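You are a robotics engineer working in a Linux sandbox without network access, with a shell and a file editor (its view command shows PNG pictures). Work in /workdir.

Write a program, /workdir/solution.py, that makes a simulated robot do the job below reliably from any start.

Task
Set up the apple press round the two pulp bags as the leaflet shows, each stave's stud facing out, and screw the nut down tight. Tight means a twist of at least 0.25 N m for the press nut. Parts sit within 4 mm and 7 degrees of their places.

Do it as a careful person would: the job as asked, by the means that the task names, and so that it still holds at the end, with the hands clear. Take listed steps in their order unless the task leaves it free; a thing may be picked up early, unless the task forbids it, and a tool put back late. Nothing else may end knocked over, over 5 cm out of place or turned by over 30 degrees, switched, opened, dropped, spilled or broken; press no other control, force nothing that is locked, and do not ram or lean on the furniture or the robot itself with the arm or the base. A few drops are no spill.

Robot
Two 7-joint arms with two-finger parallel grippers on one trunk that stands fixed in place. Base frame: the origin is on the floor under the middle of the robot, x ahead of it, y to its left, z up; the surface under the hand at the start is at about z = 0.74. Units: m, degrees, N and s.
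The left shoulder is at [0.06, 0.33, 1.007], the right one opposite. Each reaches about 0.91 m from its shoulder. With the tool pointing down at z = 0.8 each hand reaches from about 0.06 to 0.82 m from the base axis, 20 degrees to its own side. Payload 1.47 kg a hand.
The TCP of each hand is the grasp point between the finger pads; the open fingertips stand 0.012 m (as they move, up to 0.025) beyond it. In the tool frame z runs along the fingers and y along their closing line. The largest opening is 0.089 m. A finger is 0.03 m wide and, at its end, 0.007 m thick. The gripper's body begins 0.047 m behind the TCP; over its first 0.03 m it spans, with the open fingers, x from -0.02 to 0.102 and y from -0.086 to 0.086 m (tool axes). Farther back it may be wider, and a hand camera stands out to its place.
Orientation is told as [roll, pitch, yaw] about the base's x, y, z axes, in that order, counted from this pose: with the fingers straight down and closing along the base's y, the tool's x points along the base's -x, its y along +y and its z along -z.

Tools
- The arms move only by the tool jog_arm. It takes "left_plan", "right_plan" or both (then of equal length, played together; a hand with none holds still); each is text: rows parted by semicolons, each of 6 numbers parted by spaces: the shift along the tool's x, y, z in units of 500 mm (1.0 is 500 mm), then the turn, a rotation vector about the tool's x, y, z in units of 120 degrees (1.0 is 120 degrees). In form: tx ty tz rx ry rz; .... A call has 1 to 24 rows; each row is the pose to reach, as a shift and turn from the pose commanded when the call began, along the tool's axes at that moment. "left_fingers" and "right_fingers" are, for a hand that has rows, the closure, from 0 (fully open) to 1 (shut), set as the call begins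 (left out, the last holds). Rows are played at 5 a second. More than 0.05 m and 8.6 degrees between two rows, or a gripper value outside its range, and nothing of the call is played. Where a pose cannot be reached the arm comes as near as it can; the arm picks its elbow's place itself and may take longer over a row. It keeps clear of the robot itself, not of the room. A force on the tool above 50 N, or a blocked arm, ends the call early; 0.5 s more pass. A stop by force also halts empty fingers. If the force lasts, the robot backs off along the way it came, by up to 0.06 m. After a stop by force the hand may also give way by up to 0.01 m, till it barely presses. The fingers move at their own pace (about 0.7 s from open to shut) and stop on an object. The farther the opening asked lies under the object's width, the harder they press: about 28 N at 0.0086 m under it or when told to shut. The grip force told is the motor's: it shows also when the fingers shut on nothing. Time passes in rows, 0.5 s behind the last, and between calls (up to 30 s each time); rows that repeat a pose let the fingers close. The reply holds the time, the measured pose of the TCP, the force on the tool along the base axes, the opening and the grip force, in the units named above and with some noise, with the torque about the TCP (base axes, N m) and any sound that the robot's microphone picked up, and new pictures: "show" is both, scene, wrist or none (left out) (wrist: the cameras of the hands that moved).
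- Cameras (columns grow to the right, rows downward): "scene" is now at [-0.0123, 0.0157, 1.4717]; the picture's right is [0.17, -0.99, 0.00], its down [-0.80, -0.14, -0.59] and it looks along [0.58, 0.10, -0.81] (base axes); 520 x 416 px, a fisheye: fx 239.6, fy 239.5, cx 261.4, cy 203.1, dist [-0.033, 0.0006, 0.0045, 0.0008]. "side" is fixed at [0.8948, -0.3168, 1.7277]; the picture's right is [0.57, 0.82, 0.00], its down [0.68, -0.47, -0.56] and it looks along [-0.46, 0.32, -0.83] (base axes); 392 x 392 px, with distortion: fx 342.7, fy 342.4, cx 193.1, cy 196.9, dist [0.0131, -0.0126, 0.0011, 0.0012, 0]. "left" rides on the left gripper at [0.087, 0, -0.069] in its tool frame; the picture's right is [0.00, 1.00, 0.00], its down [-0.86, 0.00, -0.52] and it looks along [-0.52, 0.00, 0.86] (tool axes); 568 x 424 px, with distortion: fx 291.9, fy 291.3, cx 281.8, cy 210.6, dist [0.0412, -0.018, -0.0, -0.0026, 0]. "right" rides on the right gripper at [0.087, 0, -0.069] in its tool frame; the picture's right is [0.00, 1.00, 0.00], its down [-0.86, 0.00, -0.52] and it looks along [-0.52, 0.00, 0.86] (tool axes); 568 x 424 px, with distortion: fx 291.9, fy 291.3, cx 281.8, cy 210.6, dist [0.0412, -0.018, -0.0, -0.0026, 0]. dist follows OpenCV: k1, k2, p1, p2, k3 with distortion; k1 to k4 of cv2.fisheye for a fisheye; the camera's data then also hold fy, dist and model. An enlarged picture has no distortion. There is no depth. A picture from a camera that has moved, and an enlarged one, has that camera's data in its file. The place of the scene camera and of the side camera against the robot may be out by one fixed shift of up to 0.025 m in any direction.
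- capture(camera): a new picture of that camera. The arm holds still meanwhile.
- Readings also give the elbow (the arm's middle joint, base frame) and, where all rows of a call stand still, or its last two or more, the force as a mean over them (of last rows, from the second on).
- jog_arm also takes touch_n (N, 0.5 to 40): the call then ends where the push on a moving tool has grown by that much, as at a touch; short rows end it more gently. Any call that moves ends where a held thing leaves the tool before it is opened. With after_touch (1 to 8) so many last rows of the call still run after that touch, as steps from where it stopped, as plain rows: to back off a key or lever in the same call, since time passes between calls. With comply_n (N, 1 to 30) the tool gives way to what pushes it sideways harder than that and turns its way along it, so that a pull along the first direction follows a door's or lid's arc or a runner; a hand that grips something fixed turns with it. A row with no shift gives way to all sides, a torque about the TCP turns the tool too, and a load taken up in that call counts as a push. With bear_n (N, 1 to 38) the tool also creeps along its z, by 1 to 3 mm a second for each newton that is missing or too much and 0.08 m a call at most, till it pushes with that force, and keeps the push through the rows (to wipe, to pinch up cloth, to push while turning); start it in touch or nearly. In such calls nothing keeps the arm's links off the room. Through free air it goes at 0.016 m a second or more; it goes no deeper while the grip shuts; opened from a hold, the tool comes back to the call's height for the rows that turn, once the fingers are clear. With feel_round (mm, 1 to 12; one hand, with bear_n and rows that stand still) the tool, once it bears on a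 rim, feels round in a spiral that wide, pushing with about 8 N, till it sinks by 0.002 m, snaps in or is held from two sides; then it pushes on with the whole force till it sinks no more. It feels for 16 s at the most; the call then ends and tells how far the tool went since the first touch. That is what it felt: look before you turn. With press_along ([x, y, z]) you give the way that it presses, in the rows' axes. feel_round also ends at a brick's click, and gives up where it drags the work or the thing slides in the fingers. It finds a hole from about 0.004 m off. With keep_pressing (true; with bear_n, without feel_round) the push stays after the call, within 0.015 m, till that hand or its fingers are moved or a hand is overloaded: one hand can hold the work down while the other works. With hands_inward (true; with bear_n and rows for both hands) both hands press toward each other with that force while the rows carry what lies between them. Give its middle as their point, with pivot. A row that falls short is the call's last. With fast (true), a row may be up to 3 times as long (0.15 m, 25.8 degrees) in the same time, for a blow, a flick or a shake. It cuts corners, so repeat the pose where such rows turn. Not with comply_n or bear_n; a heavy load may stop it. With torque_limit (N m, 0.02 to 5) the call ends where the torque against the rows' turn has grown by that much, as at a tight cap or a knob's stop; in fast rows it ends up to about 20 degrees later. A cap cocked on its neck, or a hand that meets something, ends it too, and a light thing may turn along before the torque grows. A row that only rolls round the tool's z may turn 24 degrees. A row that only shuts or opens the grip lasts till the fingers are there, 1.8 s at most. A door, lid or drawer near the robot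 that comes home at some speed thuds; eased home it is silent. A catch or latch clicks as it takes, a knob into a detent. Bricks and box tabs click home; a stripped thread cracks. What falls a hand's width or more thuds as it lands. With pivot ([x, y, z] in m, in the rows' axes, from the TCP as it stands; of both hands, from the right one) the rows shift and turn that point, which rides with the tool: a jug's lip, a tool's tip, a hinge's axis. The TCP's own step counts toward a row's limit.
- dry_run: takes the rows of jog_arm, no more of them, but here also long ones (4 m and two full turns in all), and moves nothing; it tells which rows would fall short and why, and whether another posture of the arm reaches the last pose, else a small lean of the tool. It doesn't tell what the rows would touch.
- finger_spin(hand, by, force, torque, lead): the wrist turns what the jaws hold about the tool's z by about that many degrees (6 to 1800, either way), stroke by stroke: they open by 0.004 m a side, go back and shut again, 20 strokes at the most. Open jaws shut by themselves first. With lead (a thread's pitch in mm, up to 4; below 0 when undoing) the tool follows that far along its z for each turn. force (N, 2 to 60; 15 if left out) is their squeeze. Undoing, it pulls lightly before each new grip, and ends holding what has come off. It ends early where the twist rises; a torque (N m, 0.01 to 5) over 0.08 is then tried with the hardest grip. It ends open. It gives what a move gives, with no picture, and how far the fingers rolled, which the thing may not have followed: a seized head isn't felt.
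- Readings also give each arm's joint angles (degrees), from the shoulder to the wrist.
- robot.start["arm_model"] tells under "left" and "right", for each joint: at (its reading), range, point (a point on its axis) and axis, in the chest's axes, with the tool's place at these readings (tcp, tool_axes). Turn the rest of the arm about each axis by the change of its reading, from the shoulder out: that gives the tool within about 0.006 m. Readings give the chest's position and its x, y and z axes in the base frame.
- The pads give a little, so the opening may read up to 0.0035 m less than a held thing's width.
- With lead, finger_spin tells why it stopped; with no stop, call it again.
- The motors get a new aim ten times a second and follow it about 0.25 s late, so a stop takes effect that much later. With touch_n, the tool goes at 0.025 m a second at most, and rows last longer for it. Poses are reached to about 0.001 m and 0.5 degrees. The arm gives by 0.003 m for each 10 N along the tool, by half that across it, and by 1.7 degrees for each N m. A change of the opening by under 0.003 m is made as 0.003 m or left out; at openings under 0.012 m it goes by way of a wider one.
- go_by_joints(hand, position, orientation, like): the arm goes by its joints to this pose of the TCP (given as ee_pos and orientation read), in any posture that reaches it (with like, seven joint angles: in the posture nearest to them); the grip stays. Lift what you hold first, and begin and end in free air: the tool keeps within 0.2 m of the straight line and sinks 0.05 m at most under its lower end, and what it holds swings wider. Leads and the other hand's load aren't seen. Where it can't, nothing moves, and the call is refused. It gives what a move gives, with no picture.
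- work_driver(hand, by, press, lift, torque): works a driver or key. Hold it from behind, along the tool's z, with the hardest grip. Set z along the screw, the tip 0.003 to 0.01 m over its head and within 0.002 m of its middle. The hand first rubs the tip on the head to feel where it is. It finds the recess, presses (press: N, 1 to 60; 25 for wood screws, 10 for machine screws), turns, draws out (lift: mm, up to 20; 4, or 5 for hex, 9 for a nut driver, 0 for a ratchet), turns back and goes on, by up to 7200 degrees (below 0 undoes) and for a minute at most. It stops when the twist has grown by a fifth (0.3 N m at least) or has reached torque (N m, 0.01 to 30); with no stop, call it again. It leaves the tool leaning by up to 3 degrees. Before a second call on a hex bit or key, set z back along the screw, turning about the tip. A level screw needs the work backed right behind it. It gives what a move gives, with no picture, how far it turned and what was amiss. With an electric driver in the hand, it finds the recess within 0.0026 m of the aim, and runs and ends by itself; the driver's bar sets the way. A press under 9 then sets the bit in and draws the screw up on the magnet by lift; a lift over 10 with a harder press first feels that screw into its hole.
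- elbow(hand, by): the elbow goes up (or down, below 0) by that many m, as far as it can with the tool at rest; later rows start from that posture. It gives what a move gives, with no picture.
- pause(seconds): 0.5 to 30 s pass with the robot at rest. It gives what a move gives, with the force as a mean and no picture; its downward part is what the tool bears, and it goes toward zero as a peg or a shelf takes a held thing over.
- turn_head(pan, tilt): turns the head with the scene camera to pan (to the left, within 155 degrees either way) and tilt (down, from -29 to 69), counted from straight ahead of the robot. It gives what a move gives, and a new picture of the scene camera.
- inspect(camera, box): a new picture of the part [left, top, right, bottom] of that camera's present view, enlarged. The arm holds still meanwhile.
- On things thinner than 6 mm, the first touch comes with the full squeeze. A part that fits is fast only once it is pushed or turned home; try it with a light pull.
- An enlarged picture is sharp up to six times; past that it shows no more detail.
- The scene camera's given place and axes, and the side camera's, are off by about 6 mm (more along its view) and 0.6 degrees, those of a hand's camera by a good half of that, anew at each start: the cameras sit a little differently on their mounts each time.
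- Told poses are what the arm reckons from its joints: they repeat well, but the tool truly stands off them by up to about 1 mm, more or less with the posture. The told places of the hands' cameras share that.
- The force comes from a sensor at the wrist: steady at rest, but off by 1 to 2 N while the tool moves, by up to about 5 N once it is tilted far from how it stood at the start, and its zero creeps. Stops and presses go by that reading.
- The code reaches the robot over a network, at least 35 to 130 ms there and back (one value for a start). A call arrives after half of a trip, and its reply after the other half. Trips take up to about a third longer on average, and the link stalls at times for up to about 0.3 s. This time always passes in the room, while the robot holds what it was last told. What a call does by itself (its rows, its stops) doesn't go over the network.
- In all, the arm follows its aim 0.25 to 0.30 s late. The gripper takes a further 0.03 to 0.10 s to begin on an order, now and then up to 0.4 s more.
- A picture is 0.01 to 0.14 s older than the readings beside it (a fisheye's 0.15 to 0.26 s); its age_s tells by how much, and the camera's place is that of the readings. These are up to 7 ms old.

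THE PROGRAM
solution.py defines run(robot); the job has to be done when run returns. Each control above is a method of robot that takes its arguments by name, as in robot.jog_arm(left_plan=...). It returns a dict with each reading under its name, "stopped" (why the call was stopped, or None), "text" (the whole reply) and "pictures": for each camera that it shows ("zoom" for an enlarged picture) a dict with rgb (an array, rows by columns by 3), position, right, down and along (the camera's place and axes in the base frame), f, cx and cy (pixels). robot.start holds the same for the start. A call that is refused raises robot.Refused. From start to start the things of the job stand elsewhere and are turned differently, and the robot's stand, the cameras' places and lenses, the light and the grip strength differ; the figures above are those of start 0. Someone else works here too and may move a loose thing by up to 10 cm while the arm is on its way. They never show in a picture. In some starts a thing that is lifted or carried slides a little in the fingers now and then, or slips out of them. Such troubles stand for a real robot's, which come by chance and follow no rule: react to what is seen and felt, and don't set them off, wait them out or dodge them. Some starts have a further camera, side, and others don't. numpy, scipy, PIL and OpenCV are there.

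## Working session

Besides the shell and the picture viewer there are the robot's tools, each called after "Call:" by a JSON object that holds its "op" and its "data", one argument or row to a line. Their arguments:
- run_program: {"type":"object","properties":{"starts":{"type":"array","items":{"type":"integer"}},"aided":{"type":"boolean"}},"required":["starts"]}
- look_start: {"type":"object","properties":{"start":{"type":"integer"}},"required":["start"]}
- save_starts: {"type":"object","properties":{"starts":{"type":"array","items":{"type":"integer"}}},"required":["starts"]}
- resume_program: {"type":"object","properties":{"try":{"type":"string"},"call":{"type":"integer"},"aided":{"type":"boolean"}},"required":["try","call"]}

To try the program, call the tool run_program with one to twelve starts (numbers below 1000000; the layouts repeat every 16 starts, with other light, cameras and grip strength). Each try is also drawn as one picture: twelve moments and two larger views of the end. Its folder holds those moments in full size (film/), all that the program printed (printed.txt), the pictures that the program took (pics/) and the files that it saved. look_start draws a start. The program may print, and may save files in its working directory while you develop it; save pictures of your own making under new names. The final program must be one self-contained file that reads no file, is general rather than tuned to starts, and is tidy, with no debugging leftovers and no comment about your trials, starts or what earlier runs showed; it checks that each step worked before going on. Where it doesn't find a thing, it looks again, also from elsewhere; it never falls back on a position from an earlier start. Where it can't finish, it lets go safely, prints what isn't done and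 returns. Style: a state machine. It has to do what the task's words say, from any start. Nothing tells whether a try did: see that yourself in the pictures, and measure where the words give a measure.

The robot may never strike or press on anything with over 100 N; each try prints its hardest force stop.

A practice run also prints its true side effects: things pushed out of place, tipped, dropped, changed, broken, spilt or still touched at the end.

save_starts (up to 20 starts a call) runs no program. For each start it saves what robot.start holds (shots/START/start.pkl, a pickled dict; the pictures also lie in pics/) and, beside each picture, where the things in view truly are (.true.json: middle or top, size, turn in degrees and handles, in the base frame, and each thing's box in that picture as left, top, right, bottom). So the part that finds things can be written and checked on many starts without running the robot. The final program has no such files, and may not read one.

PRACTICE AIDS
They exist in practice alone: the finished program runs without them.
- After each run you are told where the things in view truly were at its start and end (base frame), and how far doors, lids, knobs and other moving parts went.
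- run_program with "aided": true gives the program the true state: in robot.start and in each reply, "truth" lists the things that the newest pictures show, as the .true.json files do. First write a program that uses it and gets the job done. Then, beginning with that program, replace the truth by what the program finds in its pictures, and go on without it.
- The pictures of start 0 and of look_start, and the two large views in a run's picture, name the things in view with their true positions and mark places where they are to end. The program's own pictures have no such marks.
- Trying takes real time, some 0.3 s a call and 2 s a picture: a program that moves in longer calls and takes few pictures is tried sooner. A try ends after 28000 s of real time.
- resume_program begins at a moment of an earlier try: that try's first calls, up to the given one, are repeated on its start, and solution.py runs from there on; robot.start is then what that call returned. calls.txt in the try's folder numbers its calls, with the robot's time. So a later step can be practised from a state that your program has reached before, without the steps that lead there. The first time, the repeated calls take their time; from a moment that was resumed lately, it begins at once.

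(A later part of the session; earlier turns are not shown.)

```bash
cd /workdir && cat src/c_views.py src/d_search.py
```

```text
# ---------------------------------------------------------------- pictures and edge fitting

class Camera:
    """A hand camera: where it sits on the tool, and how it shows colours."""

    def __init__(self, picture, tool):
        axes = np.column_stack([picture['right'], picture['down'], picture['along']])
        self.mount = self.told = inverse(tool) @ pose(Rotation.from_matrix(axes).as_matrix(), picture['position'])
        self.f, self.centre = picture['f'], np.array([picture['cx'], picture['cy']])
        self.size = np.array(picture['rgb'].shape[1::-1])
        self.bench_colour = None

    def learn_colours(self, views):
        self.bench_colour = commonest_colour(views)
        colours.cache_clear()

    def aimed(self, eye, target, yaw, above=6):
        """Tool pose that shows the target a little above the picture's middle, turned by yaw."""
        along, up = unit(np.subtract(target, eye)), turn(Z, yaw)[:3, 1] + 0.01 * Z
        return frame(eye, np.cross(along, up), along) @ turn(X, -above) @ inverse(self.mount)

    def window(self, tool, target, radius):
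        """The part of the picture that holds a ball round the target."""
        x = place(inverse(tool @ self.mount), target)
        half = np.clip(radius / x[2] * self.f / self.size[1], 1 / 12, 1 / 2) * self.size
        middle = np.clip(x[:2] / x[2] * self.f + self.centre, half, self.size - half)
        return np.concatenate([middle - half, middle + half]).round().astype(int).tolist()


class View:
    """One picture without distortion, with the state of the hand that took it."""

    def __init__(self, picture, camera, tool, opening):
        self.camera, self.tool, self.opening = camera, tool, opening
        self.f, self.centre = picture['f'], np.array([picture['cx'], picture['cy']])
        self.rgb = picture['rgb']
        self.size = np.array(self.rgb.shape[1::-1])
        self.lens = np.array([[self.f, 0, self.centre[0]], [0, self.f, self.centre[1]], [0, 0, 1]])
        if 'dist' in picture:
            given = self.lens.copy()
            given[1, 1] = picture['fy']
            maps = cv2.initUndistortRectifyMap(given, np.asarray(picture['dist']), None, self.lens,
                                               self.size.tolist(), cv2.CV_32FC1)
            self.rgb = cv2.remap(self.rgb, *maps, cv2.INTER_CUBIC, borderMode=cv2.BORDER_REPLICATE)

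    def smooth(self):
        return cv2.GaussianBlur(self.rgb.astype(np.float32), (0, 0), 0.6)

    @property
    def pose(self):
        return self.tool @ self.camera.mount

    def project(self, points):
        """Pixels and depths of points in the base frame."""
        q = place(inverse(self.pose), points)
        return q[..., :2] / np.maximum(q[..., 2:], 1e-3) * self.f + self.centre, q[..., 2]

    def frames(self, points, border):
        pixels, depth = self.project(points)
        return (depth > 0.02) & (pixels > border).all(-1) & (pixels < self.size - 1 - border).all(-1)

    def shows(self, points, border=3, blockers=()):
        """Which points are in the picture, and not behind the own fingers or a blocker."""
        seen, eye = self.frames(points, border), self.pose[:3, 3]
        for solids, T in [(fingers(whole_mm(self.opening)), self.tool), *blockers]:
            rays, to_middle = unit(points - eye), place(T, solids.middle) - eye
            near = seen & (np.linalg.norm(np.cross(rays, to_middle), axis=-1) < solids.radius)
            if near.any():
                seen[near] = ~solids.hides(place(inverse(T), eye), place(inverse(T), points[near]))
        return seen


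def sample(image, pixels):
    pixels = pixels.astype(np.float32)
    return cv2.remap(image, pixels[..., 0], pixels[..., 1], cv2.INTER_LINEAR,
                     borderMode=cv2.BORDER_REPLICATE)


def find_edges(view, pixels, along, reach):
    """For each pixel, the offset across `along` to the best edge within reach, and its contrast."""
    step = max(0.5, reach / 10)
    offsets = step * np.arange(-np.ceil(reach / step) - 2, np.ceil(reach / step) + 3)
    across = along[:, ::-1] * [-1, 1]
    line = pixels[:, None] + offsets[:, None] * across[:, None]
    colour = sum(sample(view.smooth, line + s * along[:, None]) for s in (-1.5, 0, 1.5)) / 3
    change = colour[:, 2:] - colour[:, :-2]
    grey = change.mean(2, keepdims=True)
    slope = np.sqrt(grey[..., 0] ** 2 + 3 * ((change - grey) ** 2).sum(2))
    slope /= colour.mean((1, 2))[:, None] + 25
    before, peak, after = slope[:, :-2], slope[:, 1:-1], slope[:, 2:]
    offsets = offsets[2:-2]
    merit = np.sqrt(peak) * (peak >= before) * (peak > after) * np.exp(-0.8 * (offsets / reach) ** 2)
    i, k = np.arange(len(pixels)), merit.argmax(1)
    bend = np.minimum(before[i, k] - 2 * peak[i, k] + after[i, k], -1e-9)
    offset = offsets[k] + step * np.clip((before[i, k] - after[i, k]) / (2 * bend), -0.5, 0.5)
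    return offset, peak[i, k] * (merit[i, k] > 0)


def visible_edges(shape, T, view, blockers):
    """Which of the shape's edge points a view should show."""
    eye = place(inverse(T), view.pose[:3, 3])
    sight = unit(eye - shape.points)
    one, other = (sight * shape.normals).sum(1), (sight * shape.others).sum(1)
    seen = (np.maximum(one, other) > 0.12) & (shape.sharp | (np.minimum(one, other) < 0.15))
    seen &= abs((sight * shape.tangents).sum(1)) < 0.93
    if seen.any():
        seen[seen] = ~shape.hides(eye, shape.points[seen])
        seen[seen] = view.shows(place(T, shape.points[seen]), 5, blockers)
    return seen


class Match:
    """How the edges in one view lie against a shape's edges, as weighted linear equations.

    `rows @ x = gaps` asks for the twist x of the shape, in its own frame, that closes the gaps.
    """

    def __init__(self, shape, T, view, reach, seen):
        points, tangents = shape.points[seen], shape.tangents[seen]
        pixels, depth = view.project(place(T, points))
        along = unit(view.project(place(T, points + 0.1 * MM * tangents))[0] - pixels)
        pixel = np.median(depth) / view.f
        reach = max(reach, 1.5 * pixel)
        offset, contrast = find_edges(view, pixels, along, reach / pixel)
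        across = along[:, ::-1] * [-1, 1]
        slant = (across * (pixels - view.centre)).sum(1) / view.f
        normal = np.column_stack([across, -slant]) @ (inverse(T) @ view.pose)[:3, :3].T
        self.rows = np.hstack([normal, np.cross(points, normal)])
        self.gaps, self.directions = offset * depth / view.f, abs(tangents).argmax(1)
        clear = np.clip((contrast - 0.02) / 0.06, 0, 1)
        self.scale = max(0.5 * pixel, 0.3 * reach)
        self.trust = clear / (1.5 * pixel + 0.4 * MM) ** 2
        self.agreement = clear * np.exp(-0.5 * (self.gaps / (0.6 * pixel + 0.3 * MM)) ** 2)


def solve_matches(matches, maps, spread, towards):
    """Robust least squares for unknowns x with a prior; `maps` give each match's twist from x."""
    rows = np.vstack([m.rows @ A for m, A in zip(matches, maps)])
    gaps, trust = (np.concatenate([getattr(m, k) for m in matches]) for k in ('gaps', 'trust'))
    scale = np.concatenate([np.full(len(m.gaps), m.scale) for m in matches])
    prior, x = spread ** -2.0, np.zeros(len(spread))
    for widen in (2.0, 1.4, 1.0, 1.0):
        weight = trust / (1 + ((rows @ x - gaps) / (widen * scale)) ** 2) ** 2
        information = rows.T @ (rows * weight[:, None]) + np.diag(prior)
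        x = np.linalg.solve(information, rows.T @ (weight * gaps) + prior * towards)
    return x


def spread(x, y, z, about_x, about_y, about_z):
    """How far a pose may be out along and about its own axes (millimetres, degrees)."""
    return np.concatenate([np.array([x, y, z]) * MM, np.radians([about_x, about_y, about_z])]) + 1e-6


class Fit:
    """A shape's pose fitted to the edges in some views.

    `due` counts the edge points to be seen along each of the shape's axes, and `found` those that were.
    `cover` is for the share of the shape that has the right colour. The `allowed` spread is along the
    shape's own axes, or else along the bench's. Each view may be shifted by some `play`, as its arm stands off.
    """

    def __init__(self, shape, guess, views, allowed, reaches=(4, 2.5, 1.5, 1), blockers=(), play=0.5, own=True):
        self.pose, self.cover, self.found, self.due = guess, 0.0, np.zeros(3), np.zeros(3)
        slips, axes = np.zeros((len(views), 3)), adjoint(np.eye(4) if own else pose(guess[:3, :3].T))
        for k, reach in enumerate([*reaches, reaches[-1]]):
            if k in (0, len(reaches) - 1):
                seen = [visible_edges(shape, self.pose, view, blockers) for view in views]
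            used = [i for i in range(len(views)) if seen[i].sum() > 3]
            if not used:
                return
            matches = [Match(shape, self.pose @ shift(slips[i]), views[i], reach * MM, seen[i]) for i in used]
            maps = np.tile(axes @ np.eye(6, 6 + slips.size), (len(used), 1, 1))
            for A, i in zip(maps, used):
                A[:3, 6 + 3 * i:9 + 3 * i] = np.eye(3)
            spreads = np.concatenate([allowed, np.full(slips.size, play * MM)])
            towards = np.concatenate([untwist(inverse(self.pose) @ guess) @ axes, -slips.ravel()])
            x = solve_matches(matches, maps, spreads, towards)
            self.pose = self.pose @ twist(axes @ x[:6])
            slips += x[6:].reshape(-1, 3)
        for match in matches:
            self.found += np.bincount(match.directions, match.agreement, 3)
            self.due += np.bincount(match.directions, minlength=3)

    @property
    def count(self):
        return self.due.sum()

    @property
    def quality(self):
        return self.found.sum() / (self.count + 8)

    @property
    def merit(self):
        return self.quality + self.cover

    def convinces(self, quality):
        return self.quality > quality and self.cover > (0.2 if self.quality > quality + 0.1 else 0.4)


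def favouring(fit, others, bonus):
    """The best fit, where the others have to beat the first by a bonus."""
    return max([fit, *others], key=lambda other: other.merit + bonus * (other is fit))


def adjoint(T):
    """Matrix that takes a twist in the frame T to the frame that T is given in."""
    A = np.kron(np.eye(2), T[:3, :3])
    A[:3, 3:] = np.cross(T[:3, 3], T[:3, :3].T).T
    return A


def press_fit(guess, view, blockers=()):
    """The press as one view shows it. Its edges run close together, so this starts from all round the guess."""
    fits = []
    for by in level(np.vstack([(0, 0), circle(4, 6), circle(8, 12)]), 0) * MM:
        fits.append(Fit(PRESS, shift(by) @ guess, [view], spread(2, 2, 0.5, 0.01, 0.01, 1), (2.5, 2, 1.5, 1), blockers))
        if fits[-1].quality > 0.7:
            break
    return max(fits, key=lambda fit: fit.quality)


def calibrate(press, views):
    """Fits the cameras' mounts by the open fingers, and then together with the press's pose."""
    cameras = list(dict.fromkeys(view.camera for view in views))
    spreads = np.concatenate([spread(10, 10, 0.3, 0.02, 0.02, 5),
                              np.tile(spread(4, 4, 4, 0.4, 0.4, 0.4), len(cameras)),
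                              np.tile(spread(0.5, 0.5, 0.5, 0.05, 0.05, 0.05), len(views))])
    press = guess = on_table(*press[:2, 3], heading(press))
    state = np.zeros((len(spreads) // 6, 6))
    mounts, slips = state[1:1 + len(cameras)], state[1 + len(cameras):]
    for camera in cameras:
        camera.mount = camera.told
    for step, reach in enumerate((8, 6, 4, 3, 2, 1.5, 1.5, 1, 1, 1, 1, 1)):
        if step in (5, 9):
            slips[:] = [untwist(inverse(press) @ press_fit(press, view).pose) for view in views]
        matches, maps = [], []
        for i, view in enumerate(views):
            shown = [(FINGERTIPS, view.tool, []), (PRESS, press @ twist(slips[i]), [0, 1 + len(cameras) + i])]
            for shape, T, moves in shown[:1 + (step >= 5)]:
                seen = visible_edges(shape, T, view, ()) if moves else view.frames(place(T, shape.points), 5)
                if seen.sum() > 3:
                    blocks = np.zeros((len(state), 6, 6))
                    blocks[moves], blocks[1 + cameras.index(view.camera)] = np.eye(6), -adjoint(inverse(T) @ view.pose)
                    matches.append(Match(shape, T, view, reach * MM, seen))
                    maps.append(np.hstack(blocks))
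        state += solve_matches(matches, maps, spreads, -state.ravel()).reshape(-1, 6)
        press = guess @ twist(state[0])
        for camera, change in zip(cameras, mounts):
            camera.mount = camera.told @ twist(change)
    return press, np.concatenate([m.agreement for m in matches]).mean()


# ---------------------------------------------------------------- finding things by their colours

WOOD, PALE, RED, WHITE, GREY = np.eye(5, dtype=np.float32)
CELL = 4 * MM


def tones(rgb, glare=0.0):
    """Redness, yellowness and lightness on a log scale; `glare` undoes how a camera flattens bright colours."""
    rgb = np.clip(rgb, 0, 255)
    red, green, blue = np.moveaxis(np.log(rgb + 6) - glare * np.log(1 - rgb / 262), -1, 0)
    return np.stack([red - green, green - blue, (red + green + blue) / 3])


def commonest_colour(views):
    """The bench's colour as these views show most of it."""
    spots = np.mgrid[0.3:0.7:0.01, -0.55:0.55:0.01, TABLE:TABLE + 0.5].reshape(3, -1).T
    found = np.vstack([sample(view.smooth, view.project(spots[view.shows(spots)])[0][None])[0] for view in views])
    hues, near = tones(found)[:2].T, np.full(len(found), True)
    for within in (0.12, 0.08):
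        near = np.linalg.norm(hues - np.median(hues[near], 0), axis=1) < within
    return np.median(found[near], 0)


def relative_tones(view, rgb):
    """Tones of rows of pixels against the bench's commonest colour."""
    return tones(rgb) - tones(view.camera.bench_colour)[:, None, None]


def bare_bench(view):
    """The bench's colour round each pixel, in sun or shade: a median of the pixels nearby that may be bench.

    The other pixels' votes cancel out, but for a few that go to the commonest colour. An enlarged picture
    may be full of wooden parts, so nothing there counts as bench that is as yellow as they are.
    """
    scale = max(view.pose[2, 3] - TABLE, 0.1) / (6 * MM * view.f)
    cells = cv2.resize(view.smooth, None, fx=scale, fy=scale, interpolation=cv2.INTER_AREA)
    red, yellow, light = relative_tones(view, cells)
    yellowest = 0.04 if view.f > 1.05 * view.camera.f else 0.22
    is_bench = (abs(red - 0.3 * yellow) < 0.06) & (abs(light - 3 * yellow) < 0.45)
    is_bench &= (yellow > -0.22) & (yellow < yellowest)
    others = np.resize([*[[0] * 3, [255] * 3] * 3, view.camera.bench_colour], cells.shape)
    votes = np.where(is_bench[..., None], cells, others).round().astype(np.uint8)
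    return cv2.resize(np.float32(cv2.medianBlur(votes, 33)), view.size.tolist())


def silhouette(view, solids, T, grow):
    mask = np.zeros(view.size[::-1], np.uint8)
    for piece in solids.pieces:
        corners, depth = view.project(place(T, piece))
        if (depth > 0.01).any():
            cv2.fillConvexPoly(mask, cv2.convexHull(corners[depth > 0.01].round().astype(np.int32)), 1)
    return cv2.dilate(mask, np.ones((2 * grow + 1,) * 2)) > 0


@functools.lru_cache(20)
def colours(view):
    """How much each pixel looks like each colour."""
    def ramp(x, start, end):
        return np.clip((x - start) / (end - start), 0, 1)
    bench = bare_bench(view)
    red, yellow, _ = tones(view.smooth, 0.2) - tones(bench, 0.2)
    wood = (ramp(yellow + 0.6 * red, 0.115, 0.215) * ramp(red - 0.45 * yellow, -0.25, -0.15)
            * ramp(red - yellow, 0.35, 0.2))
    red, yellow, light = tones(view.smooth) - tones(bench)
    pale = ramp(light, -0.2, 0.1) * ramp(red, 0.01, -0.05) * ramp(yellow - red, 0.025, 0.085)
    white = ramp(light, -0.3, 0.0) * ramp(red + yellow, -0.08, -0.16)
    grey = ramp(red + yellow, -0.08, -0.22) * ramp(light, 0.2, 0.0)
    return np.dstack([wood, pale, ramp(red - yellow, 0.15, 0.4), white, grey]).astype(np.float16)


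def unexplained(view, colour, known):
    """A colour's share in each pixel and that pixel's weight, leaving out the fingers and known parts.

    Grey counts in thin lines only.
    """
    maps = colours(view).astype(np.float32)
    share = np.minimum(maps @ colour, 1)
    weight = np.float32(~silhouette(view, fingers(whole_mm(view.opening)), view.tool, 4))
    if colour is GREY:
        share = cv2.morphologyEx(share, cv2.MORPH_TOPHAT, np.ones((int(view.f / 12),) * 2))
    for part in known:
        mask = silhouette(view, *part.body, 1)
        weight[mask] *= np.clip(1 - maps[mask] @ (part.kind.colour > 0), 0, 1)
    return np.dstack([share * weight, weight])


def coverage(shape, T, colour, views, blockers, alike=()):
    """The share of a shape that has its colour just inside its edges, and not from alike bodies behind it."""
    points, found = place(T, shape.points - 2 * MM * unit(shape.normals + shape.others)), []
    for view in views:
        seen = points[view.shows(points, 3, blockers)]
        columns, rows = view.project(seen)[0].round().astype(int).T
        own = view.shows(2 * seen - view.pose[:3, 3], 3, alike)
        found += list(np.minimum(colours(view)[rows, columns] @ colour, 1) * own)
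    return sum(found) / (len(found) + 1)


class Rest:
    """A way for a shape to lie over the origin, and the turns to try it in.

    The part of the shape that tells it best lies higher than `above` and at an x under `before`.
    """

    def __init__(self, shape, span, step, tipped=np.eye(4), height=0.0, above=0.0, before=1.0):
        middle, lowest = place(tipped, shape.middle), place(tipped, shape.corners)[:, 2].min()
        self.shape, self.pose = shape, shift(-middle[0], -middle[1], height - lowest) @ tipped
        self.yaws, self.above, self.before = np.arange(0, span, step) - span // 2, above, before

    def probes(self):
        """Some points inside the shape, and some a little outside that it seldom covers from above."""
        points = self.shape.scatter(20000, 8 * MM)
        points = points[(place(self.pose, points)[:, 2] > self.above) & (points[:, 0] < self.before)]
        distance = self.shape.distance(points)
        inside, outside = points[distance < -0.5 * MM], points[(distance > 3 * MM) & (distance < 8 * MM)][:600]
        eyes = place(inverse(self.pose), level(circle(0.25, 8, 22), 0.45))
        covered = np.mean([self.shape.hides(eye, 2 * outside - eye) for eye in eyes], 0)
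        return place(self.pose, inside[:48]), place(self.pose, outside[covered < 0.55][:64])


class Space:
    """A grid over a part of the bench that tells in what share of the views each cell has a colour."""

    def __init__(self, views, low, high, colour, known):
        self.low = np.array([*low, TABLE])
        self.size = np.ceil(np.subtract(high, low) / CELL).astype(int)
        self.maps = [(view, unexplained(view, colour, known)) for view in views]
        self.layers = {}

    def layer(self, k):
        if k not in self.layers:
            grid = np.array([[0, CELL, self.low[0]], [CELL, 0, self.low[1]], [0, 0, TABLE + k * CELL], [0, 0, 1]])
            total = sum(cv2.warpPerspective(maps, view.lens @ inverse(view.pose)[:3] @ grid, self.size[::-1].tolist(),
                                            flags=cv2.INTER_LINEAR | cv2.WARP_INVERSE_MAP) for view, maps in self.maps)
            self.layers[k] = total[..., 0] / (total[..., 1] + 0.5)
        return self.layers[k]

    def likeness(self, inside, outside):
        """For each place on the bench, how full of the colour the inside probes are and how free the others."""
        edge = int(abs(np.vstack([inside, outside])).max() / CELL) + 2
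        shares = np.zeros((2, *self.size + 2 * edge), np.float32)
        for share, points in zip(shares, (inside, outside)):
            for i, j, k in np.round(points / CELL).astype(int):
                share[edge - i:, edge - j:][:self.size[0], :self.size[1]] += self.layer(k)
            share /= len(points)
        return (shares[0] ** 2 * (1 - shares[1]))[edge:-edge, edge:-edge]

    def guesses(self, rests):
        """The likeliest places for a shape in turn, each as a list of poses with the best first."""
        stances = [turn(Z, yaw) @ rest.pose for rest in rests for yaw in rest.yaws]
        maps, best = np.empty((len(stances), *self.size), np.float16), 0
        for k, (rest, yaw) in enumerate((rest, yaw) for rest in rests for yaw in rest.yaws):
            maps[k] = likeness = self.likeness(*(turned(points, yaw) for points in rest.probes))
            best = np.maximum(best, likeness)
        peaks = np.argwhere((best == ndimage.maximum_filter(best, 5)) & (best > 0.05))
        for peak in sorted(peaks, key=lambda peak: -best[tuple(peak)]):
            corner = np.maximum(peak - 2, 0)
            near = maps[:, corner[0]:peak[0] + 3, corner[1]:peak[1] + 3]
            poses = []
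            for k in np.argsort(-near.max((1, 2)))[:12]:
                cell = corner + np.unravel_index(near[k].argmax(), near[k].shape)
                poses.append(shift(self.low + [*cell * CELL, 0]) @ stances[k])
            yield poses


def best_views(views, point, count):
    """The views that show a point largest and nearest to their middle."""
    def merit(view):
        x = place(inverse(view.pose), point)
        return view.f * x[2] / (x @ x)
    return sorted((view for view in views if view.shows(point[None])[0]), key=merit, reverse=True)[:count]
```

```bash
cd /workdir && cat tmp/t17.py; echo ------; cat tmp/t15.py; echo ------; cat dev/snap.py; echo -----; cat dev/dev_run.py; echo ----; cat dev/lg.sh dev/sb.sh dev/mocks.sh
```

```text
exec(open('/workdir/dev/lib.py').read())
Dt=joined(*[pickle.load(open(f,'rb')) for f in glob.glob('/workdir/tmp/studs_*.pkl')])
def test(fn,label):
    print('==',label)
    for name in('verify','line_up','hand_over','inspect'):
        for true in (1,0):
            r=[(fn(rgb,b),run[-3:],k) for run,k,n,i,rgb,b in Dt if n==name and (i==0)==true]
            nan=sum(np.isnan(x[0]) for x in r); r=sorted([x for x in r if not np.isnan(x[0])],reverse=not true)
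            print(f'  {name:9}',true,len(r),'nan',nan,' '.join(f'{a:.2f}:{s}/{k}' for a,s,k in r[:8]))
def old(rgb,b,p=60):
    red,yellow,_=tones(rgb)-tones(b)[:,None]; return np.percentile(yellow-1.2*red,p)
def new(rgb,b,lim=240,p=60,gl=0):
    rgb=rgb[rgb[:,1]<lim]
    if len(rgb)<12: return np.nan
    red,yellow,_=tones(rgb,gl)-tones(b,gl)[:,None]; return np.percentile(yellow-1.2*red,p)
if __name__=='__main__':
    test(old,'old'); test(lambda r,b:new(r,b,230),'230'); test(lambda r,b:new(r,b,215),'215'); test(lambda r,b:new(r,b,230,60,.2),'230 gl')
------
exec(open('/workdir/dev/snap.py').read())
run='048_start439'; tr=_tr(run)
sn=[s for s in tr['snaps'] if s[1]=='choose' and s[0]>236][0]; job=thaw(sn[2],None); b=job.bench
print([(p.kind.name,(p.middle*1000).round(),p.pose[:3,:3].round(2).tolist()) for p in b.strays()])
part=b.strays()[0]; things=b.bodies(part)
for arm in job.arms:
  for g in STAVE_TOPS+STAVE_BOTTOMS:
    T=part.pose@g.pose
    if not points_down(T,60): continue
    (q,),(c,)=arm.chain.postures([T],arm.joints)
    if c<np.inf:
        fr=finger_room(part,g,things)
        print(arm.side,round(c,2),fr[0],fr[1] and (bool(arm.way_out(Mover(fr[1][1],things+[part.body]),T,q)),bool(arm.way_out(Mover(g.width,things,[(part.shape,inverse(T)@part.pose)]),T,q))))
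m=Mover(.01,things,[(part.shape,inverse(T)@part.pose)])
print([round(1000*gap(STAVE,raised(part.pose,h*MM),things,.01),1) for h in range(0,60,4)])
------
"""helpers to look into a snapshot: job=snap('tmp/mock/16',66,'seat')"""
import sys,os; sys.path.insert(0,'/workdir/dev')
exec(compile(open('/workdir/dev/lib.py').read(),'/workdir/dev/lib.py','exec'))
exec(compile(open('/workdir/dev/dev_run.py').read(),'/workdir/dev/dev_run.py','exec'))
def note(*a): print(*[round(float(x),3) if isinstance(x,(float,np.floating)) else x for x in a])
def folder(d): return d if os.path.isdir(d) else glob.glob(f'/workdir/runs/{d}*')[0]
def trace(d): return pickle.load(open(folder(d)+'/trace.pkl','rb'))
def snap(d,n,name=None):
    sn=[x for x in trace(d)['snaps'] if x[0]==n and name in (None,x[1])][0]
    return thaw(sn[2],None)
from tools import pic_files
@functools.cache
def _tr(d): return trace(d)
def readings(d,n):
    R=_tr(d)['replies']
    while 'left_opening' not in R[n][2]: n-=1
    return R[n][2]
def view(d,n,job):
    kw=_tr(d)['replies'][n][1]; r=readings(d,n); arm=job.arms[kw['camera']=='right']
    return View(load(pic_files(folder(d))[n]),arm.camera,tool_of(r,arm.side),r[arm.side+'_opening'])
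def over(v,items,k=2,r=1.,blockers=()):
    im=cv2.resize(v.rgb,None,fx=k,fy=k,interpolation=cv2.INTER_CUBIC)
    for i,(sh,T) in enumerate(items): draw(im,v,sh,T,[(0,255,255),(0,255,0),(255,0,255)][i%3],k,blockers,r)
    return im
-----


# ---- development harness (not part of the final program)
import base64, io, pickle, time, traceback, zlib
np.set_printoptions(precision=2, suppress=True, linewidth=220)
RESUME = None
STOP_AFTER = None
LOG = []


class Tap:
    def __init__(self, robot, n=0):
        self.robot, self.n, self.t, self.replies = robot, n, robot.start['t'], {}
        self.start, self.Refused = robot.start, robot.Refused

    def __getattr__(self, name):
        def call(**kw):
            try:
                r = getattr(self.robot, name)(**kw)
            except self.Refused as e:
                note('   REFUSED', name, e); self.replies.setdefault(('refused', self.n), []).append((name, str(e), kw)); raise
            self.n += 1; self.t = r.get('t', self.t)
            self.replies[self.n] = (name, kw, {k: v for k, v in r.items() if k != 'pictures'}, list(r.get('pictures') or {}))
            if r.get('stopped'): note('   stop', self.n, r['stopped'][:150])
            if 'sound' in r.get('text', '') or 'heard' in r.get('text', ''): note('   SOUND', self.n, [l for l in r['text'].splitlines() if 'sound' in l or 'heard' in l])
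            return r
        return call


def note(*a):
    line = ' '.join(str(round(float(x), 3)) if isinstance(x, (float, np.floating)) else str(x) for x in a)
    LOG.append(line)
    with open('log.txt', 'a') as f: f.write(line + '\n')


def mm(T):
    x = untwist(T); return np.r_[x[:3] * 1000, np.degrees(x[3:])].round(1)


def _truth(arm):
    t = arm.robot.replies[arm.robot.n][2].get('truth') or []
    h = [x for x in t if 'hoop' in x['name']]; s = [x for x in t if x['name'] == 'stave']
    if not h or len(s) < 10: return ''
    c = np.array([x['centre'] for x in s])[:, :2] * 1000; m = c.mean(0)
    o = np.argsort(np.degrees(np.arctan2(*(c - m).T[::-1])) % 360)
    return f"{(np.array(h[0]['centre']) * 1000).round()} {h[0]['tilt']} {''.join(str(s[i]['tilt']) for i in o)} r {np.linalg.norm(c - m, axis=1).mean():.2f}"


def _statics():
    out = {}
    for k in KINDS:
        out[id(k)] = ('kind', k.name); out[id(k.shape)] = ('shape', k.name)
        for i, g in enumerate(k.grasps): out[id(g)] = ('grasp', k.name, i)
    return out


def freeze(job):
    st = _statics()
    class P(pickle.Pickler):
        def persistent_id(self, o):
            if o is job.arms[0].robot: return ('robot',)
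            if isinstance(o, type) and globals().get(o.__name__) is o: return ('class', o.__name__)
            return st.get(id(o))
    f = io.BytesIO(); P(f).dump(job); return zlib.compress(f.getvalue())


def thaw(data, robot):
    kinds = {k.name: k for k in KINDS}
    class U(pickle.Unpickler):
        def persistent_load(self, p):
            if p[0] == 'robot': return robot
            if p[0] == 'class': return globals()[p[1]]
            k = kinds[p[1]]
            return k if p[0] == 'kind' else k.shape if p[0] == 'shape' else k.grasps[min(p[2], len(k.grasps) - 1)]
    job = U(io.BytesIO(zlib.decompress(data))).load()
    job.__dict__.setdefault('truings', 3)
    for a in job.arms:
        a.__dict__.setdefault('failed', []); a.__dict__.setdefault('aside', shift(0, a.sign * 0.15, 0) @ a.home)
        if 'table_tone' in a.camera.__dict__:
            t = a.camera.__dict__.pop('table_tone')
            a.camera.bench_colour = None if t is None else np.float32(np.exp(t[2] - (t[0] - t[1]) / 3 + np.array([t[0], 0, -t[1]])) - 6)
    for a in job.arms:
        if 'force' in a.__dict__: a.wrench = np.append(a.force, a.moment); job.idle = np.r_[0, 0, 0, 0, 0, job.idle_twist]
    return job


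def tell_plan(p):
    if p is None: return ''
    s = f'{type(p).__name__} {p.arm.side[0]} {p.part.kind.name} at {(p.part.middle*1000).round().astype(int)} tip {(place(inverse(p.part.pose), p.tool[:3,3])*1000).round().astype(int) if type(p).__name__ in ("Pick","Drag") else (p.tool[:3,3]*1000).round().astype(int)} z {p.tool[:3,2]}'
    for k in ('opening', 'seat', 'by'):
        if hasattr(p, k): s += f' {k} {np.round(getattr(p, k), 3) if getattr(p, k) is not None else None}'
    if hasattr(p, 'way'): s += f' way {len(p.way)}'
    return s


SNAPS, FITS = [], []


def _wrap_state(name):
    inner = getattr(Job, name)
    def state(self):
        tap = self.arms[0].robot
        SNAPS.append((tap.n, name, freeze(self)))
        note(f'[{tap.n} t={tap.t:.0f} cpu={time.process_time():.0f}]', name.upper(), tell_plan(self.plan) if name in ('look', 'hand_over', 'line_up') else '')
        if STOP_AFTER and STOP_AFTER(self, name): return State.DONE
        try:
            return inner(self)
        except Setback as e:
            note('   SETBACK', e); raise
    setattr(Job, name, state)


for _s in State:
    if _s is not State.DONE: _wrap_state(_s.name.lower())


def _wrap(owner, name, tell):
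    inner = owner[name] if isinstance(owner, dict) else getattr(owner, name)
    def f(*a, **k):
        first = len(FITS); before = tell(*a) if tell else None
        try:
            r = inner(*a, **k)
        except Setback:
            r = 'setback'; raise
        finally:
            best = max(FITS[first:], key=lambda f: f.merit, default=None)
            if before: before(locals().get('r'), best)
            del FITS[first:]
        return r
    owner.__setitem__(name, f) if isinstance(owner, dict) else setattr(owner, name, f)


_fit_init = Fit.__init__
def _fit(self, *a, **k):
    _fit_init(self, *a, **k); FITS.append(self)
Fit.__init__ = _fit


def _moved(label, part):
    T = part.pose
    return lambda r, f: note('  ', label, part.kind.name, r if isinstance(r, (bool, np.bool_, str)) else '', *(('q', f.quality, 'c', f.cover, 'n', f.count, mm(inverse(T) @ f.pose)) if f else ()))


def _parts(b):
    def tell(r, f):
        note('   found', ' '.join(f'{k.name[:5]}:{len(b.of(k))}' for k in KINDS), 'MISSING ' + ','.join(k.name for k in KINDS if b.missing(k)) if any(map(b.missing, KINDS)) else '')
    return tell


_wrap(Arm, 'nudge', lambda a, g: lambda r, f: note('   nudge', (a.held.pose[:3, 3] * 1000) if a.held else '', round(heading(a.tool)), a.wrench))
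_wrap(Bench, 'lean', lambda b, *a: lambda r, f: (r is None or abs(r) > 0.002) and note('   lean', r and r * 1000))
_wrap(Bench, 'fit_on_spindle', lambda b, *a: lambda r, f: note('   nut height', (r.pose[2, 3] - TABLE) * 1000, r.quality))
_wrap(Job, 'tighten', lambda j: lambda r, f, a=j.holder: note('   twist', (a.wrench - j.idle)[5]))
_wrap(Bench, 'refit', lambda b, p, v, m: _moved('refit', p) if len(v) == 1 else (lambda r, f, m=_moved('refit', p): r or m(r, f)))
_wrap(Bench, 'press_as_shown', lambda b, *a: _moved('press', b.press))
_wrap(Bench, 'is_seated', lambda b, p, *a: _moved('seated', p))
_wrap(Bench, 'survey', lambda b, *a: _parts(b))
_wrap(Arm, 'measure_load', lambda a, *v: _moved('load', a.held))
_wrap(Arm, 'grip', lambda a, p, w: lambda r, f: note('   grip', a.opening * 1000, a.wrench[:3], a.other.wrench[:3]))
_wrap(Arm, 'feel', lambda a, g, *k: lambda r, f: note('   feel', r, mm(inverse(g) @ a.tool), a.wrench))
_wrap(Arm, 'ease_in', lambda a, w, o: lambda r, f: note('   ease', mm(inverse(w[-1]) @ a.tool), a.wrench[:3]))
_wrap(globals(), 'calibrate', lambda p, v: lambda r, f: note('   calibrate', r[1], r[0][:3, 3] * 1000, heading(r[0]), *[mm(inverse(c.told) @ c.mount) for c in dict.fromkeys(w.camera for w in v)]))
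_wrap(globals(), 'find_stud', lambda s, v, b: (lambda r, f, T=s.pose: note('   stud', s.stud_seen, 'flip', round(apart(T, s.pose)[1]), np.array([stud_mark(s.pose @ t, v, b) for t in STAVE_TWINS]))) if len(v) == 1 else None)


def run(robot):
    if RESUME:
        n, name, data = pickle.loads(base64.b85decode(RESUME))
        tap = Tap(robot, n); job = thaw(data, tap); state = State[name.upper()]
    else:
        tap = Tap(robot); job = Job(tap); state = State.FIND_PRESS
    try:
        job.run(state)
    except Exception:
        note(traceback.format_exc()); print(traceback.format_exc()[-1200:])
    finally:
        note('END', tap.n, tap.t, time.process_time())
        SNAPS.append((tap.n, 'finish', freeze(job)))
        pickle.dump(dict(snaps=SNAPS, replies=tap.replies), open('trace.pkl', 'wb'))
    return job
----
#!/bin/bash
# lg.sh RUN [from to]: compact log
d=$(ls -d /workdir/runs/$1* 2>/dev/null | head -1); [ -d "$1" ] && d=$1
awk -v a=${2:-0} -v b=${3:-99999} '/^\[[0-9]+ /{n=substr($1,2)+0} n>=a&&n<=b' $d/log.txt | grep -v "force on the tool changed by as much\|stop [0-9]* touch\|\] CARRY\|\] CHOOSE\|\] PICK\|\] VERIFY\|\] RECOVER" | sed 's/np.float64//g; s/  */ /g; s/\[ /[/g; s/ c 0.0 n/ n/; s/ cpu=/,/; s/ opening / o/' | cut -c1-${W:-170}
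#!/bin/bash
# sb.sh RUN [before after]: log round each setback
W=${W:-150} /workdir/dev/lg.sh $1 | grep -B${2:-4} -A${3:-2} SETBACK | head -n ${N:-40}
#!/bin/bash
# mocks.sh n n ...: runs mock episodes two at a time in the background on a frozen copy of the sources
cd /workdir; export OMP_NUM_THREADS=1
rm -rf tmp/frozen; cp -r src tmp/frozen; export SRC=/workdir/tmp/frozen
( printf '%s\n' "$@" | nice xargs -P 2 -I{} sh -c 'python3 dev/mock.py {} > "tmp/m$(echo {} | cut -d" " -f1).out" 2>&1' ) > /dev/null 2>&1 &
```

```bash
cd /workdir && cat dev/mock.py; ls runs | tail -12
```

```text
"""mock.py START [opts]: runs the program against a crude stand-in for the robot, built from my own models"""
import sys,os; sys.path.insert(0,'/workdir/dev')
exec(compile(open('/workdir/dev/lib.py').read(),'/workdir/dev/lib.py','exec'))
exec(compile(open('/workdir/dev/dev_run.py').read(),'/workdir/dev/dev_run.py','exec'))
KN={k.name:k for k in KINDS}; NM={'pulp bag':'bag','press hoop':'hoop','bridge block':'bridge','press':'press base'}
def world(s):
    lab=pickle.load(open('/workdir/tmp/lab.pkl','rb'))[s]; det=pickle.load(open(f'/workdir/tmp/det{s}.pkl','rb'))
    ps=[Part(KN[NM.get(n,n)],T) for n,T in lab]+[Part(KN[n],T) for n,T in det if n in('rack','tray','washer','nut')]
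    P=ps[0].pose
    L=pickle.load(open('/workdir/tmp/leaf.pkl','rb'))[s]
    if s in (17,22,27,31,24): L=on_table(P[0,3]+(.2 if s!=31 else .17),P[1,3],3)
    ps.append(Part(LEAFLETS,L))
    if not any(p.kind is WASHERS for p in ps): ps.append(Part(WASHERS,on_table(P[0,3]-.215,P[1,3]-.075,0)))
    return ps
def decal(o,z): return prism(o,z-1,z+.05)
COL={'press base':(150,45,40),'nut':(150,45,40),'leaflet':(225,225,220),'washer':(220,220,222),'tray':(215,215,210),'rack':(240,215,150),'bag':(238,208,135),'bridge':(240,218,160),'hoop':(55,55,58),'stave':(205,150,88),'half plate':(190,135,75)}
def planes_of(pieces): return [(p*MM,np.unique(ConvexHull(p*MM).equations.round(6)+0.,axis=0)) for p in pieces]
DRAW={k.name:[(a,b,COL[k.name]) for a,b in planes_of([p/MM for p in k.shape.pieces])] for k in KINDS}
DRAW['stave'][1]=(*DRAW['stave'][1][:2],(190,165,40)); DRAW['press base'][0]=(*DRAW['press base'][0][:2],(200,200,205))
for n,ps,c in (('press base',[decal(turned(rectangle(56.7,67.4,-15.3,15.3),a),52) for a in SOCKET_ANGLES],(70,20,18)),('press base',[box(-48,48,-6,6,36,44)],(175,60,50)),
    ('rack',[decal(rectangle(-5.5,5.5,y-19,y+19),28) for y in range(-96,97,48)],(170,125,70)),('bridge',[decal(circle(8,16),24)],(80,65,40)),('washer',[decal(circle(7.6,16),10)],(70,65,60)),('nut',[decal(circle(7.4,16),20.5)],(50,20,20))):
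    DRAW[n]+=[(a,b,c) for a,b in planes_of(ps)]
LIGHT=unit([.3,.45,1])
def render(things,C,f,c,size=(568,424)):
    u,v=np.meshgrid((np.arange(size[0])-c[0])/f,(np.arange(size[1])-c[1])/f); D=np.dstack([u,v,np.ones_like(u)]).astype(np.float32)
    dz=D@C[2,:3].astype(np.float32); Zb=np.where(dz<-1e-3,(TABLE-C[2,3])/np.minimum(dz,-1e-3),9).astype(np.float32)
    im=np.empty(D.shape,np.float32); im[:]=(128,104,84)
    for pieces,T in things:
        A=inverse(C)@T; shade=(T[:3,:3].T@LIGHT)
        for pts,pl,col in pieces:
            q=place(A,pts)
            if q[:,2].max()<.01: continue
            if q[:,2].min()<.01: x0,y0,x1,y1=0,0,*size
            else:
                p=q[:,:2]/q[:,2:]*f+c; x0,y0=np.maximum(p.min(0).astype(int),0); x1,y1=np.minimum(p.max(0).astype(int)+2,size)
            if x1<=x0 or y1<=y0: continue
            n=(pl[:,:3]@A[:3,:3].T); d=(pl[:,3]-n@A[:3,3]).astype(np.float32); n=n.astype(np.float32)
            R=D[y0:y1,x0:x1]; en=np.zeros(R.shape[:2],np.float32); lv=en+9; k=np.zeros(R.shape[:2],np.int16)
            for i in range(len(n)):
                r=R[...,0]*n[i,0]+R[...,1]*n[i,1]+n[i,2]
                with np.errstate(all='ignore'): t=-d[i]/r
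                if d[i]>0:
                    t=np.where(r<0,t,99); m=t>en; en=np.where(m,t,en); k[m]=i
                else: lv=np.minimum(lv,np.where(r>0,t,99))
            hit=(en<lv)&(en<Zb[y0:y1,x0:x1]+1e-5)&(en>0)
            Zb[y0:y1,x0:x1][hit]=en[hit]; im[y0:y1,x0:x1][hit]=(.82+.2*pl[:,:3]@shade)[k[hit],None]*np.array(col)
    return np.clip(cv2.GaussianBlur(im,(0,0),.6),0,255).astype(np.uint8)
@functools.cache
def hand_draw(w): return [(a,b,(25,25,25)) for a,b in planes_of(finger_pieces(w))]
FLOOR=Solids([prism(circle(102,24),29,36),*ring(99,102.3,36,54,24)]); FLOOR_NUT=Solids([prism(circle(7,12),30,203)])
class Mock:
    class Refused(Exception): pass
    def __init__(s,n,opts):
        s.start=pickle.load(open(f'/workdir/shots/{n%16}/start.pkl','rb')); s.parts=world(n); s.t=0; s.opts=opts; s.rng=np.random.default_rng(int(opts.get('seed',0)))
        s.ch={k:Chain(s.start,k) for k in('left','right')}; s.q={k:np.radians(s.start[k+'_joint angles']) for k in s.ch}
        s.T={k:tool_of(s.start,k) for k in s.ch}; s.w={k:FULL_OPENING for k in s.ch}; s.hold={k:None for k in s.ch}
        s.mount={k:Camera(s.start['pictures'][k],s.T[k]).mount for k in s.ch}; s.hits=0; s.spun=0
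    def reply(s,stopped=None,pics=None):
        r=dict(t=s.t,stopped=stopped,text='',pictures=pics or {})
        for k in s.ch:
            r.update({k+'_ee_pos':s.T[k][:3,3].copy(),k+'_orientation':Rotation.from_matrix((s.T[k]@DOWN)[:3,:3]).as_euler('xyz',degrees=True),k+'_joint angles':np.degrees(s.q[k]),k+'_opening':s.w[k],k+'_contact_force':np.zeros(3),k+'_moment':np.zeros(3),k+'_gripper_force':28.*bool(s.hold[k])})
            h=s.hold[k]
            if h and h[0].kind is HOOPS:
                F=-2.6*Z*np.clip((h[0].pose[2,3]-TABLE-.1215)/.001,0,1); r[k+'_contact_force']=F; r[k+'_moment']=np.cross(h[0].middle-s.T[k][:3,3],F)
            if h and h[0].kind is NUTS: r[k+'_moment']=Z*np.clip((s.spun-900)*.01,0,9)
        return r
    def room(s,k,T,spare=None):
        h=s.hold[k]; o='left' if k=='right' else 'right'
        th=[p for p in s.parts if not(h and p is h[0]) and p is not spare]
        r=Mover(s.w[k],[p.body for p in th]+[(gripper(whole_mm(s.w[o])),s.T[o])]).room(T,.002)
        if h:
            P=s.parts[0]; near=np.linalg.norm((T@h[1])[:2,3]-P.pose[:2,3])<.075
            r=min(r,gap(h[0].shape,T@h[1],[((FLOOR_NUT if h[0].kind is NUTS else FLOOR) if p is P and near else p.shape,p.pose) for p in th],min(.002,place(T@h[1],h[0].shape.corners)[:,2].min()-TABLE)))
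        return r
    def put(s,k,T):
        s.T[k]=T
        if s.hold[k]: s.hold[k][0].pose=T@s.hold[k][1]
    def fingers(s,k,w):
        if s.hold[k] and w<=s.w[k]: return
        s.hold[k]=None
        if w<s.w[k]:
            g=np.mgrid[-.014:.0141:.002,-s.w[k]/2:s.w[k]/2:.0005,fingertip(s.w[k])-.036:fingertip(s.w[k]):.002].reshape(3,-1).T
            for p in s.parts:
                if np.linalg.norm(p.middle-s.T[k][:3,3])>.15 or not p.kind.grasps: continue
                y=g[p.shape.distance(place(inverse(p.pose)@s.T[k],g))<0,1]
                if len(y) and np.ptp(y)>w:
                    p.pose=shift(-s.T[k][:3,1]*(y.max()+y.min())/2)@p.pose; w=np.ptp(y)+.0005; s.hold[k]=(p,inverse(s.T[k])@p.pose); break
        s.w[k]=w
    def jog_arm(s,**a):
        k='left' if 'left_plan' in a else 'right'; base=s.T[k]; rows=[np.array(r.split(),float) for r in a[k+'_plan'].split(';')]
        Ts=[base@twist(r*np.repeat([.5,np.radians(120)],3)) for r in rows]
        for A,B in zip([base]+Ts,Ts):
            d,an=apart(A,B); roll=abs(untwist(inverse(A)@B)[3:5]).max()<1e-3
            if d>.05 or an>(24 if roll else 8.6): raise s.Refused('row too long %.3f %.1f'%(d,an))
        if k+'_fingers' in a: s.fingers(k,(1-a[k+'_fingers'])*FULL_OPENING); s.t+=.4
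        drag=None
        if 'bear_n' in a and not s.hold[k]: drag=min(s.parts,key=lambda p:gap(gripper(0),base,[p.body],.01))
        s.t+=.5; r0=s.room(k,base,drag)
        for T in Ts:
            s.t+=.2; q,ok=s.ch[k].solve(T[None],s.q[k][None],8,False)
            if not ok[0]: note('   MOCK fell short'); return s.reply()
            r=s.room(k,T,drag)
            if 'touch_n' in a and r<min(r0,0)-.0002:
                for U in line(s.T[k],T,.0004):
                    s.put(k,U)
                    if s.room(k,U)<min(r0,0)-.0002: break
                return s.reply('touch')
            if r<min(r0,0)-.0015: note('   MOCK COLLISION jog',r); s.hits+=1
            if drag: drag.pose=shift(T[:3,3]-s.T[k][:3,3])@drag.pose
            if s.hold[k] and s.hold[k][0].kind is NUTS and apart(s.T[k],T)[0]<.002: s.spun+=np.degrees(untwist(inverse(s.T[k])@T)[5])
            s.q[k]=q[0]; s.put(k,T)
            if s.spun>900+100*a.get('torque_limit',99): return s.reply('torque')
        return s.reply()
    def go_by_joints(s,hand,position,orientation,like):
        k=hand; T=pose(Rotation.from_euler('xyz',orientation,degrees=True).as_matrix(),position)@DOWN
        q,ok=s.ch[k].solve(T[None],np.radians(like)[None],8,False)
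        if not ok[0]: raise s.Refused('out of reach')
        r=min(s.room(k,U) for U in s.ch[k].forward(np.linspace(s.q[k],q[0],25))[0])
        if r<0: note('   MOCK COLLISION swing',r); s.hits+=1
        s.t+=1.3+abs(q[0]-s.q[k]).max()*.6; s.q[k]=q[0]; s.put(k,T); return s.reply()
    def pause(s,seconds): s.t+=seconds; return s.reply()
    def shot(s,k,f,c):
        C=s.T[k]@s.mount[k]; th=[(DRAW[p.kind.name],p.pose) for p in s.parts]+[(hand_draw(whole_mm(s.w[j])),s.T[j]) for j in s.ch]
        pic=dict(rgb=render(th,C,f,c),f=f,cx=c[0],cy=c[1]); s.t+=.15
        if 'pics' in s.opts: cv2.imwrite('p%04d.jpg'%len(LOG),pic['rgb'][...,::-1])
        return pic
    def capture(s,camera): p=s.start['pictures'][camera]; return s.reply(pics={camera:s.shot(camera,p['f'],np.array([p['cx'],p['cy']]))})
    def inspect(s,camera,box):
        p=s.start['pictures'][camera]; z=568/(box[2]-box[0])
        return s.reply(pics={'zoom':s.shot(camera,p['f']*z,(np.array([p['cx'],p['cy']])+.5-box[:2])*z-.5)})
if __name__=='__main__':
    n=int(sys.argv[1]); opts=dict((a.split('=')+[1])[:2] for a in sys.argv[2:])
    d=f'/workdir/tmp/mock/{n}'; os.system(f'rm -rf {d}; mkdir -p {d}'); os.chdir(d)
    m=Mock(n,opts); STAVE_SPREAD=0; NUT_DOWN=1; calibrate=lambda press,views:(m.parts[0].pose.copy(),.8)
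    if 'prof' in opts:
        import cProfile,pstats; pr=cProfile.Profile(); pr.enable()
    job=run(m)
    if 'prof' in opts: pr.disable(); pstats.Stats(pr).sort_stats('cumtime').print_stats(45)
    P=m.parts[0].pose; err=[]
    for p in m.parts:
        if p.kind.seats:
            e=min((apart(P@T,p.pose) for g in p.kind.seats for T in g),key=lambda e:e[0]*1000+e[1]*(p.kind not in(NUTS,WASHERS)))
            if e[0]>.003 or e[1]>5 and p.kind not in(NUTS,WASHERS): err.append((p.kind.name,np.round(e,3)))
    print('MOCK',n,'t %.0f cpu %.0f'%(m.t,time.process_time()),'hits',m.hits,'bad',err,'states',{k:sum(s[1]==k for s in SNAPS) for k in('survey','drag','set_down','hand_over','recover')})
047_start443
047_start446
047_start470
047_start492
048_start313
048_start316
048_start401
048_start439
048_start443
048_start446
048_start470
048_start492
```

```bash
cd /workdir && python3 tmp/t17.py
```

```text
== old
  verify    1 364 nan 0 0.29:439/234 0.41:213/480 0.41:470/148 0.41:313/216 0.42:470/254 0.44:443/170 0.45:313/273 0.49:446/113
  verify    0 816 nan 0 0.37:310/381 0.28:305/321 0.27:319/210 0.15:443/414 0.14:305/158 0.13:213/132 0.13:227/357 0.07:232/210
  line_up   1 358 nan 0 0.15:439/228 0.19:313/210 0.23:213/474 0.24:446/107 0.27:310/176 0.30:443/164 0.36:470/142 0.37:443/217
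  line_up   0 1088 nan 0 0.39:443/308 0.30:443/98 0.30:317/249 0.29:317/144 0.26:314/256 0.22:311/151 0.22:232/122 0.20:319/204
  hand_over 1 400 nan 0 0.36:470/213 0.38:222/87 0.41:313/251 0.42:225/87 0.42:446/351 0.46:310/194 0.47:470/343 0.47:470/160
  hand_over 0 863 nan 0 0.50:319/283 0.32:319/247 0.27:239/307 0.25:310/166 0.23:305/119 0.22:306/322 0.22:239/319 0.21:315/250
  inspect   1 33 nan 0 0.73:302/293 0.73:233/169 0.73:439/223 0.76:303/169 0.80:225/412 0.80:492/549 0.80:443/158 0.80:446/102
  inspect   0 33 nan 0 0.37:443/279 0.32:443/211 0.29:310/288 0.24:439/223 0.22:314/335 0.19:470/137 0.16:443/340 0.16:302/255
== 230
  verify    1 364 nan 0 0.34:439/234 0.45:470/254 0.50:313/216 0.54:443/170 0.56:313/334 0.56:470/280 0.59:213/480 0.61:317/104
  verify    0 816 nan 0 0.37:310/381 0.28:305/321 0.27:319/210 0.15:443/414 0.14:305/158 0.13:213/132 0.13:227/357 0.07:232/210
  line_up   1 357 nan 1 0.20:313/210 0.20:439/228 0.29:213/474 0.35:446/107 0.37:443/217 0.38:319/332 0.39:470/142 0.39:317/98
  line_up   0 1071 nan 17 0.30:317/249 0.29:317/144 0.28:232/122 0.26:314/256 0.22:311/151 0.20:319/204 0.20:300/262 0.19:303/200
  hand_over 1 400 nan 0 0.38:222/87 0.44:313/251 0.48:313/227 0.49:470/213 0.50:470/343 0.51:314/385 0.53:310/194 0.55:238/319
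  hand_over 0 863 nan 0 0.50:319/283 0.32:319/247 0.27:239/307 0.25:310/166 0.23:305/119 0.22:306/322 0.22:239/319 0.21:315/250
  inspect   1 33 nan 0 0.73:302/293 0.73:233/169 0.73:439/223 0.76:303/169 0.80:225/412 0.80:443/158 0.80:446/102 0.81:443/340
  inspect   0 33 nan 0 0.37:443/279 0.32:443/211 0.29:310/288 0.24:439/223 0.22:314/335 0.19:470/137 0.16:443/340 0.16:302/255
== 215
  verify    1 364 nan 0 0.29:439/234 0.51:470/254 0.52:313/216 0.59:470/280 0.59:313/334 0.61:443/170 0.62:313/127 0.62:313/273
  verify    0 816 nan 0 0.37:310/381 0.28:305/321 0.27:319/210 0.15:443/414 0.14:305/158 0.13:213/132 0.13:227/357 0.07:232/210
  line_up   1 355 nan 3 0.23:313/210 0.27:439/228 0.32:213/474 0.36:446/107 0.37:443/217 0.38:319/332 0.40:470/142 0.42:317/98
  line_up   0 1052 nan 36 0.30:317/249 0.29:317/144 0.28:232/122 0.28:314/256 0.22:311/151 0.20:319/204 0.20:300/262 0.19:303/200
  hand_over 1 400 nan 0 0.38:222/87 0.47:313/251 0.48:313/227 0.51:470/343 0.54:310/194 0.55:238/319 0.56:470/213 0.57:311/280
  hand_over 0 855 nan 8 0.50:319/283 0.32:319/247 0.27:239/307 0.25:310/166 0.23:305/119 0.22:306/322 0.22:239/319 0.21:315/250
  inspect   1 33 nan 0 0.73:302/293 0.73:233/169 0.73:439/223 0.76:303/169 0.80:225/412 0.80:443/158 0.80:446/102 0.81:443/340
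  inspect   0 33 nan 0 0.37:443/279 0.32:443/211 0.29:310/288 0.24:439/223 0.22:314/335 0.19:470/137 0.16:443/340 0.16:302/255
== 230 gl
  verify    1 364 nan 0 0.34:439/234 0.48:470/254 0.52:443/170 0.55:313/216 0.57:470/280 0.57:213/480 0.58:492/314 0.61:313/273
  verify    0 816 nan 0 0.36:310/381 0.28:319/210 0.27:305/321 0.16:443/414 0.13:305/158 0.12:213/132 0.10:227/357 0.10:232/210
  line_up   1 357 nan 1 0.25:313/210 0.27:439/228 0.30:213/474 0.38:446/107 0.38:443/217 0.41:315/260 0.41:319/332 0.42:470/142
  line_up   0 1071 nan 17 0.31:317/249 0.31:232/122 0.30:317/144 0.28:314/256 0.24:300/262 0.22:311/151 0.22:305/288 0.21:307/228
  hand_over 1 400 nan 0 0.37:222/87 0.47:313/251 0.50:313/227 0.50:470/213 0.52:470/343 0.54:238/319 0.56:314/385 0.56:310/194
  hand_over 0 863 nan 0 0.51:319/283 0.33:319/247 0.28:239/307 0.25:319/153 0.25:310/166 0.22:239/319 0.22:319/283 0.22:305/119
  inspect   1 33 nan 0 0.73:439/223 0.74:302/293 0.77:233/169 0.77:303/169 0.79:225/412 0.80:319/326 0.80:443/158 0.81:305/226
  inspect   0 33 nan 0 0.27:310/288 0.23:439/223 0.21:443/279 0.18:314/335 0.17:443/211 0.15:302/255 0.15:227/233 0.14:443/158
```

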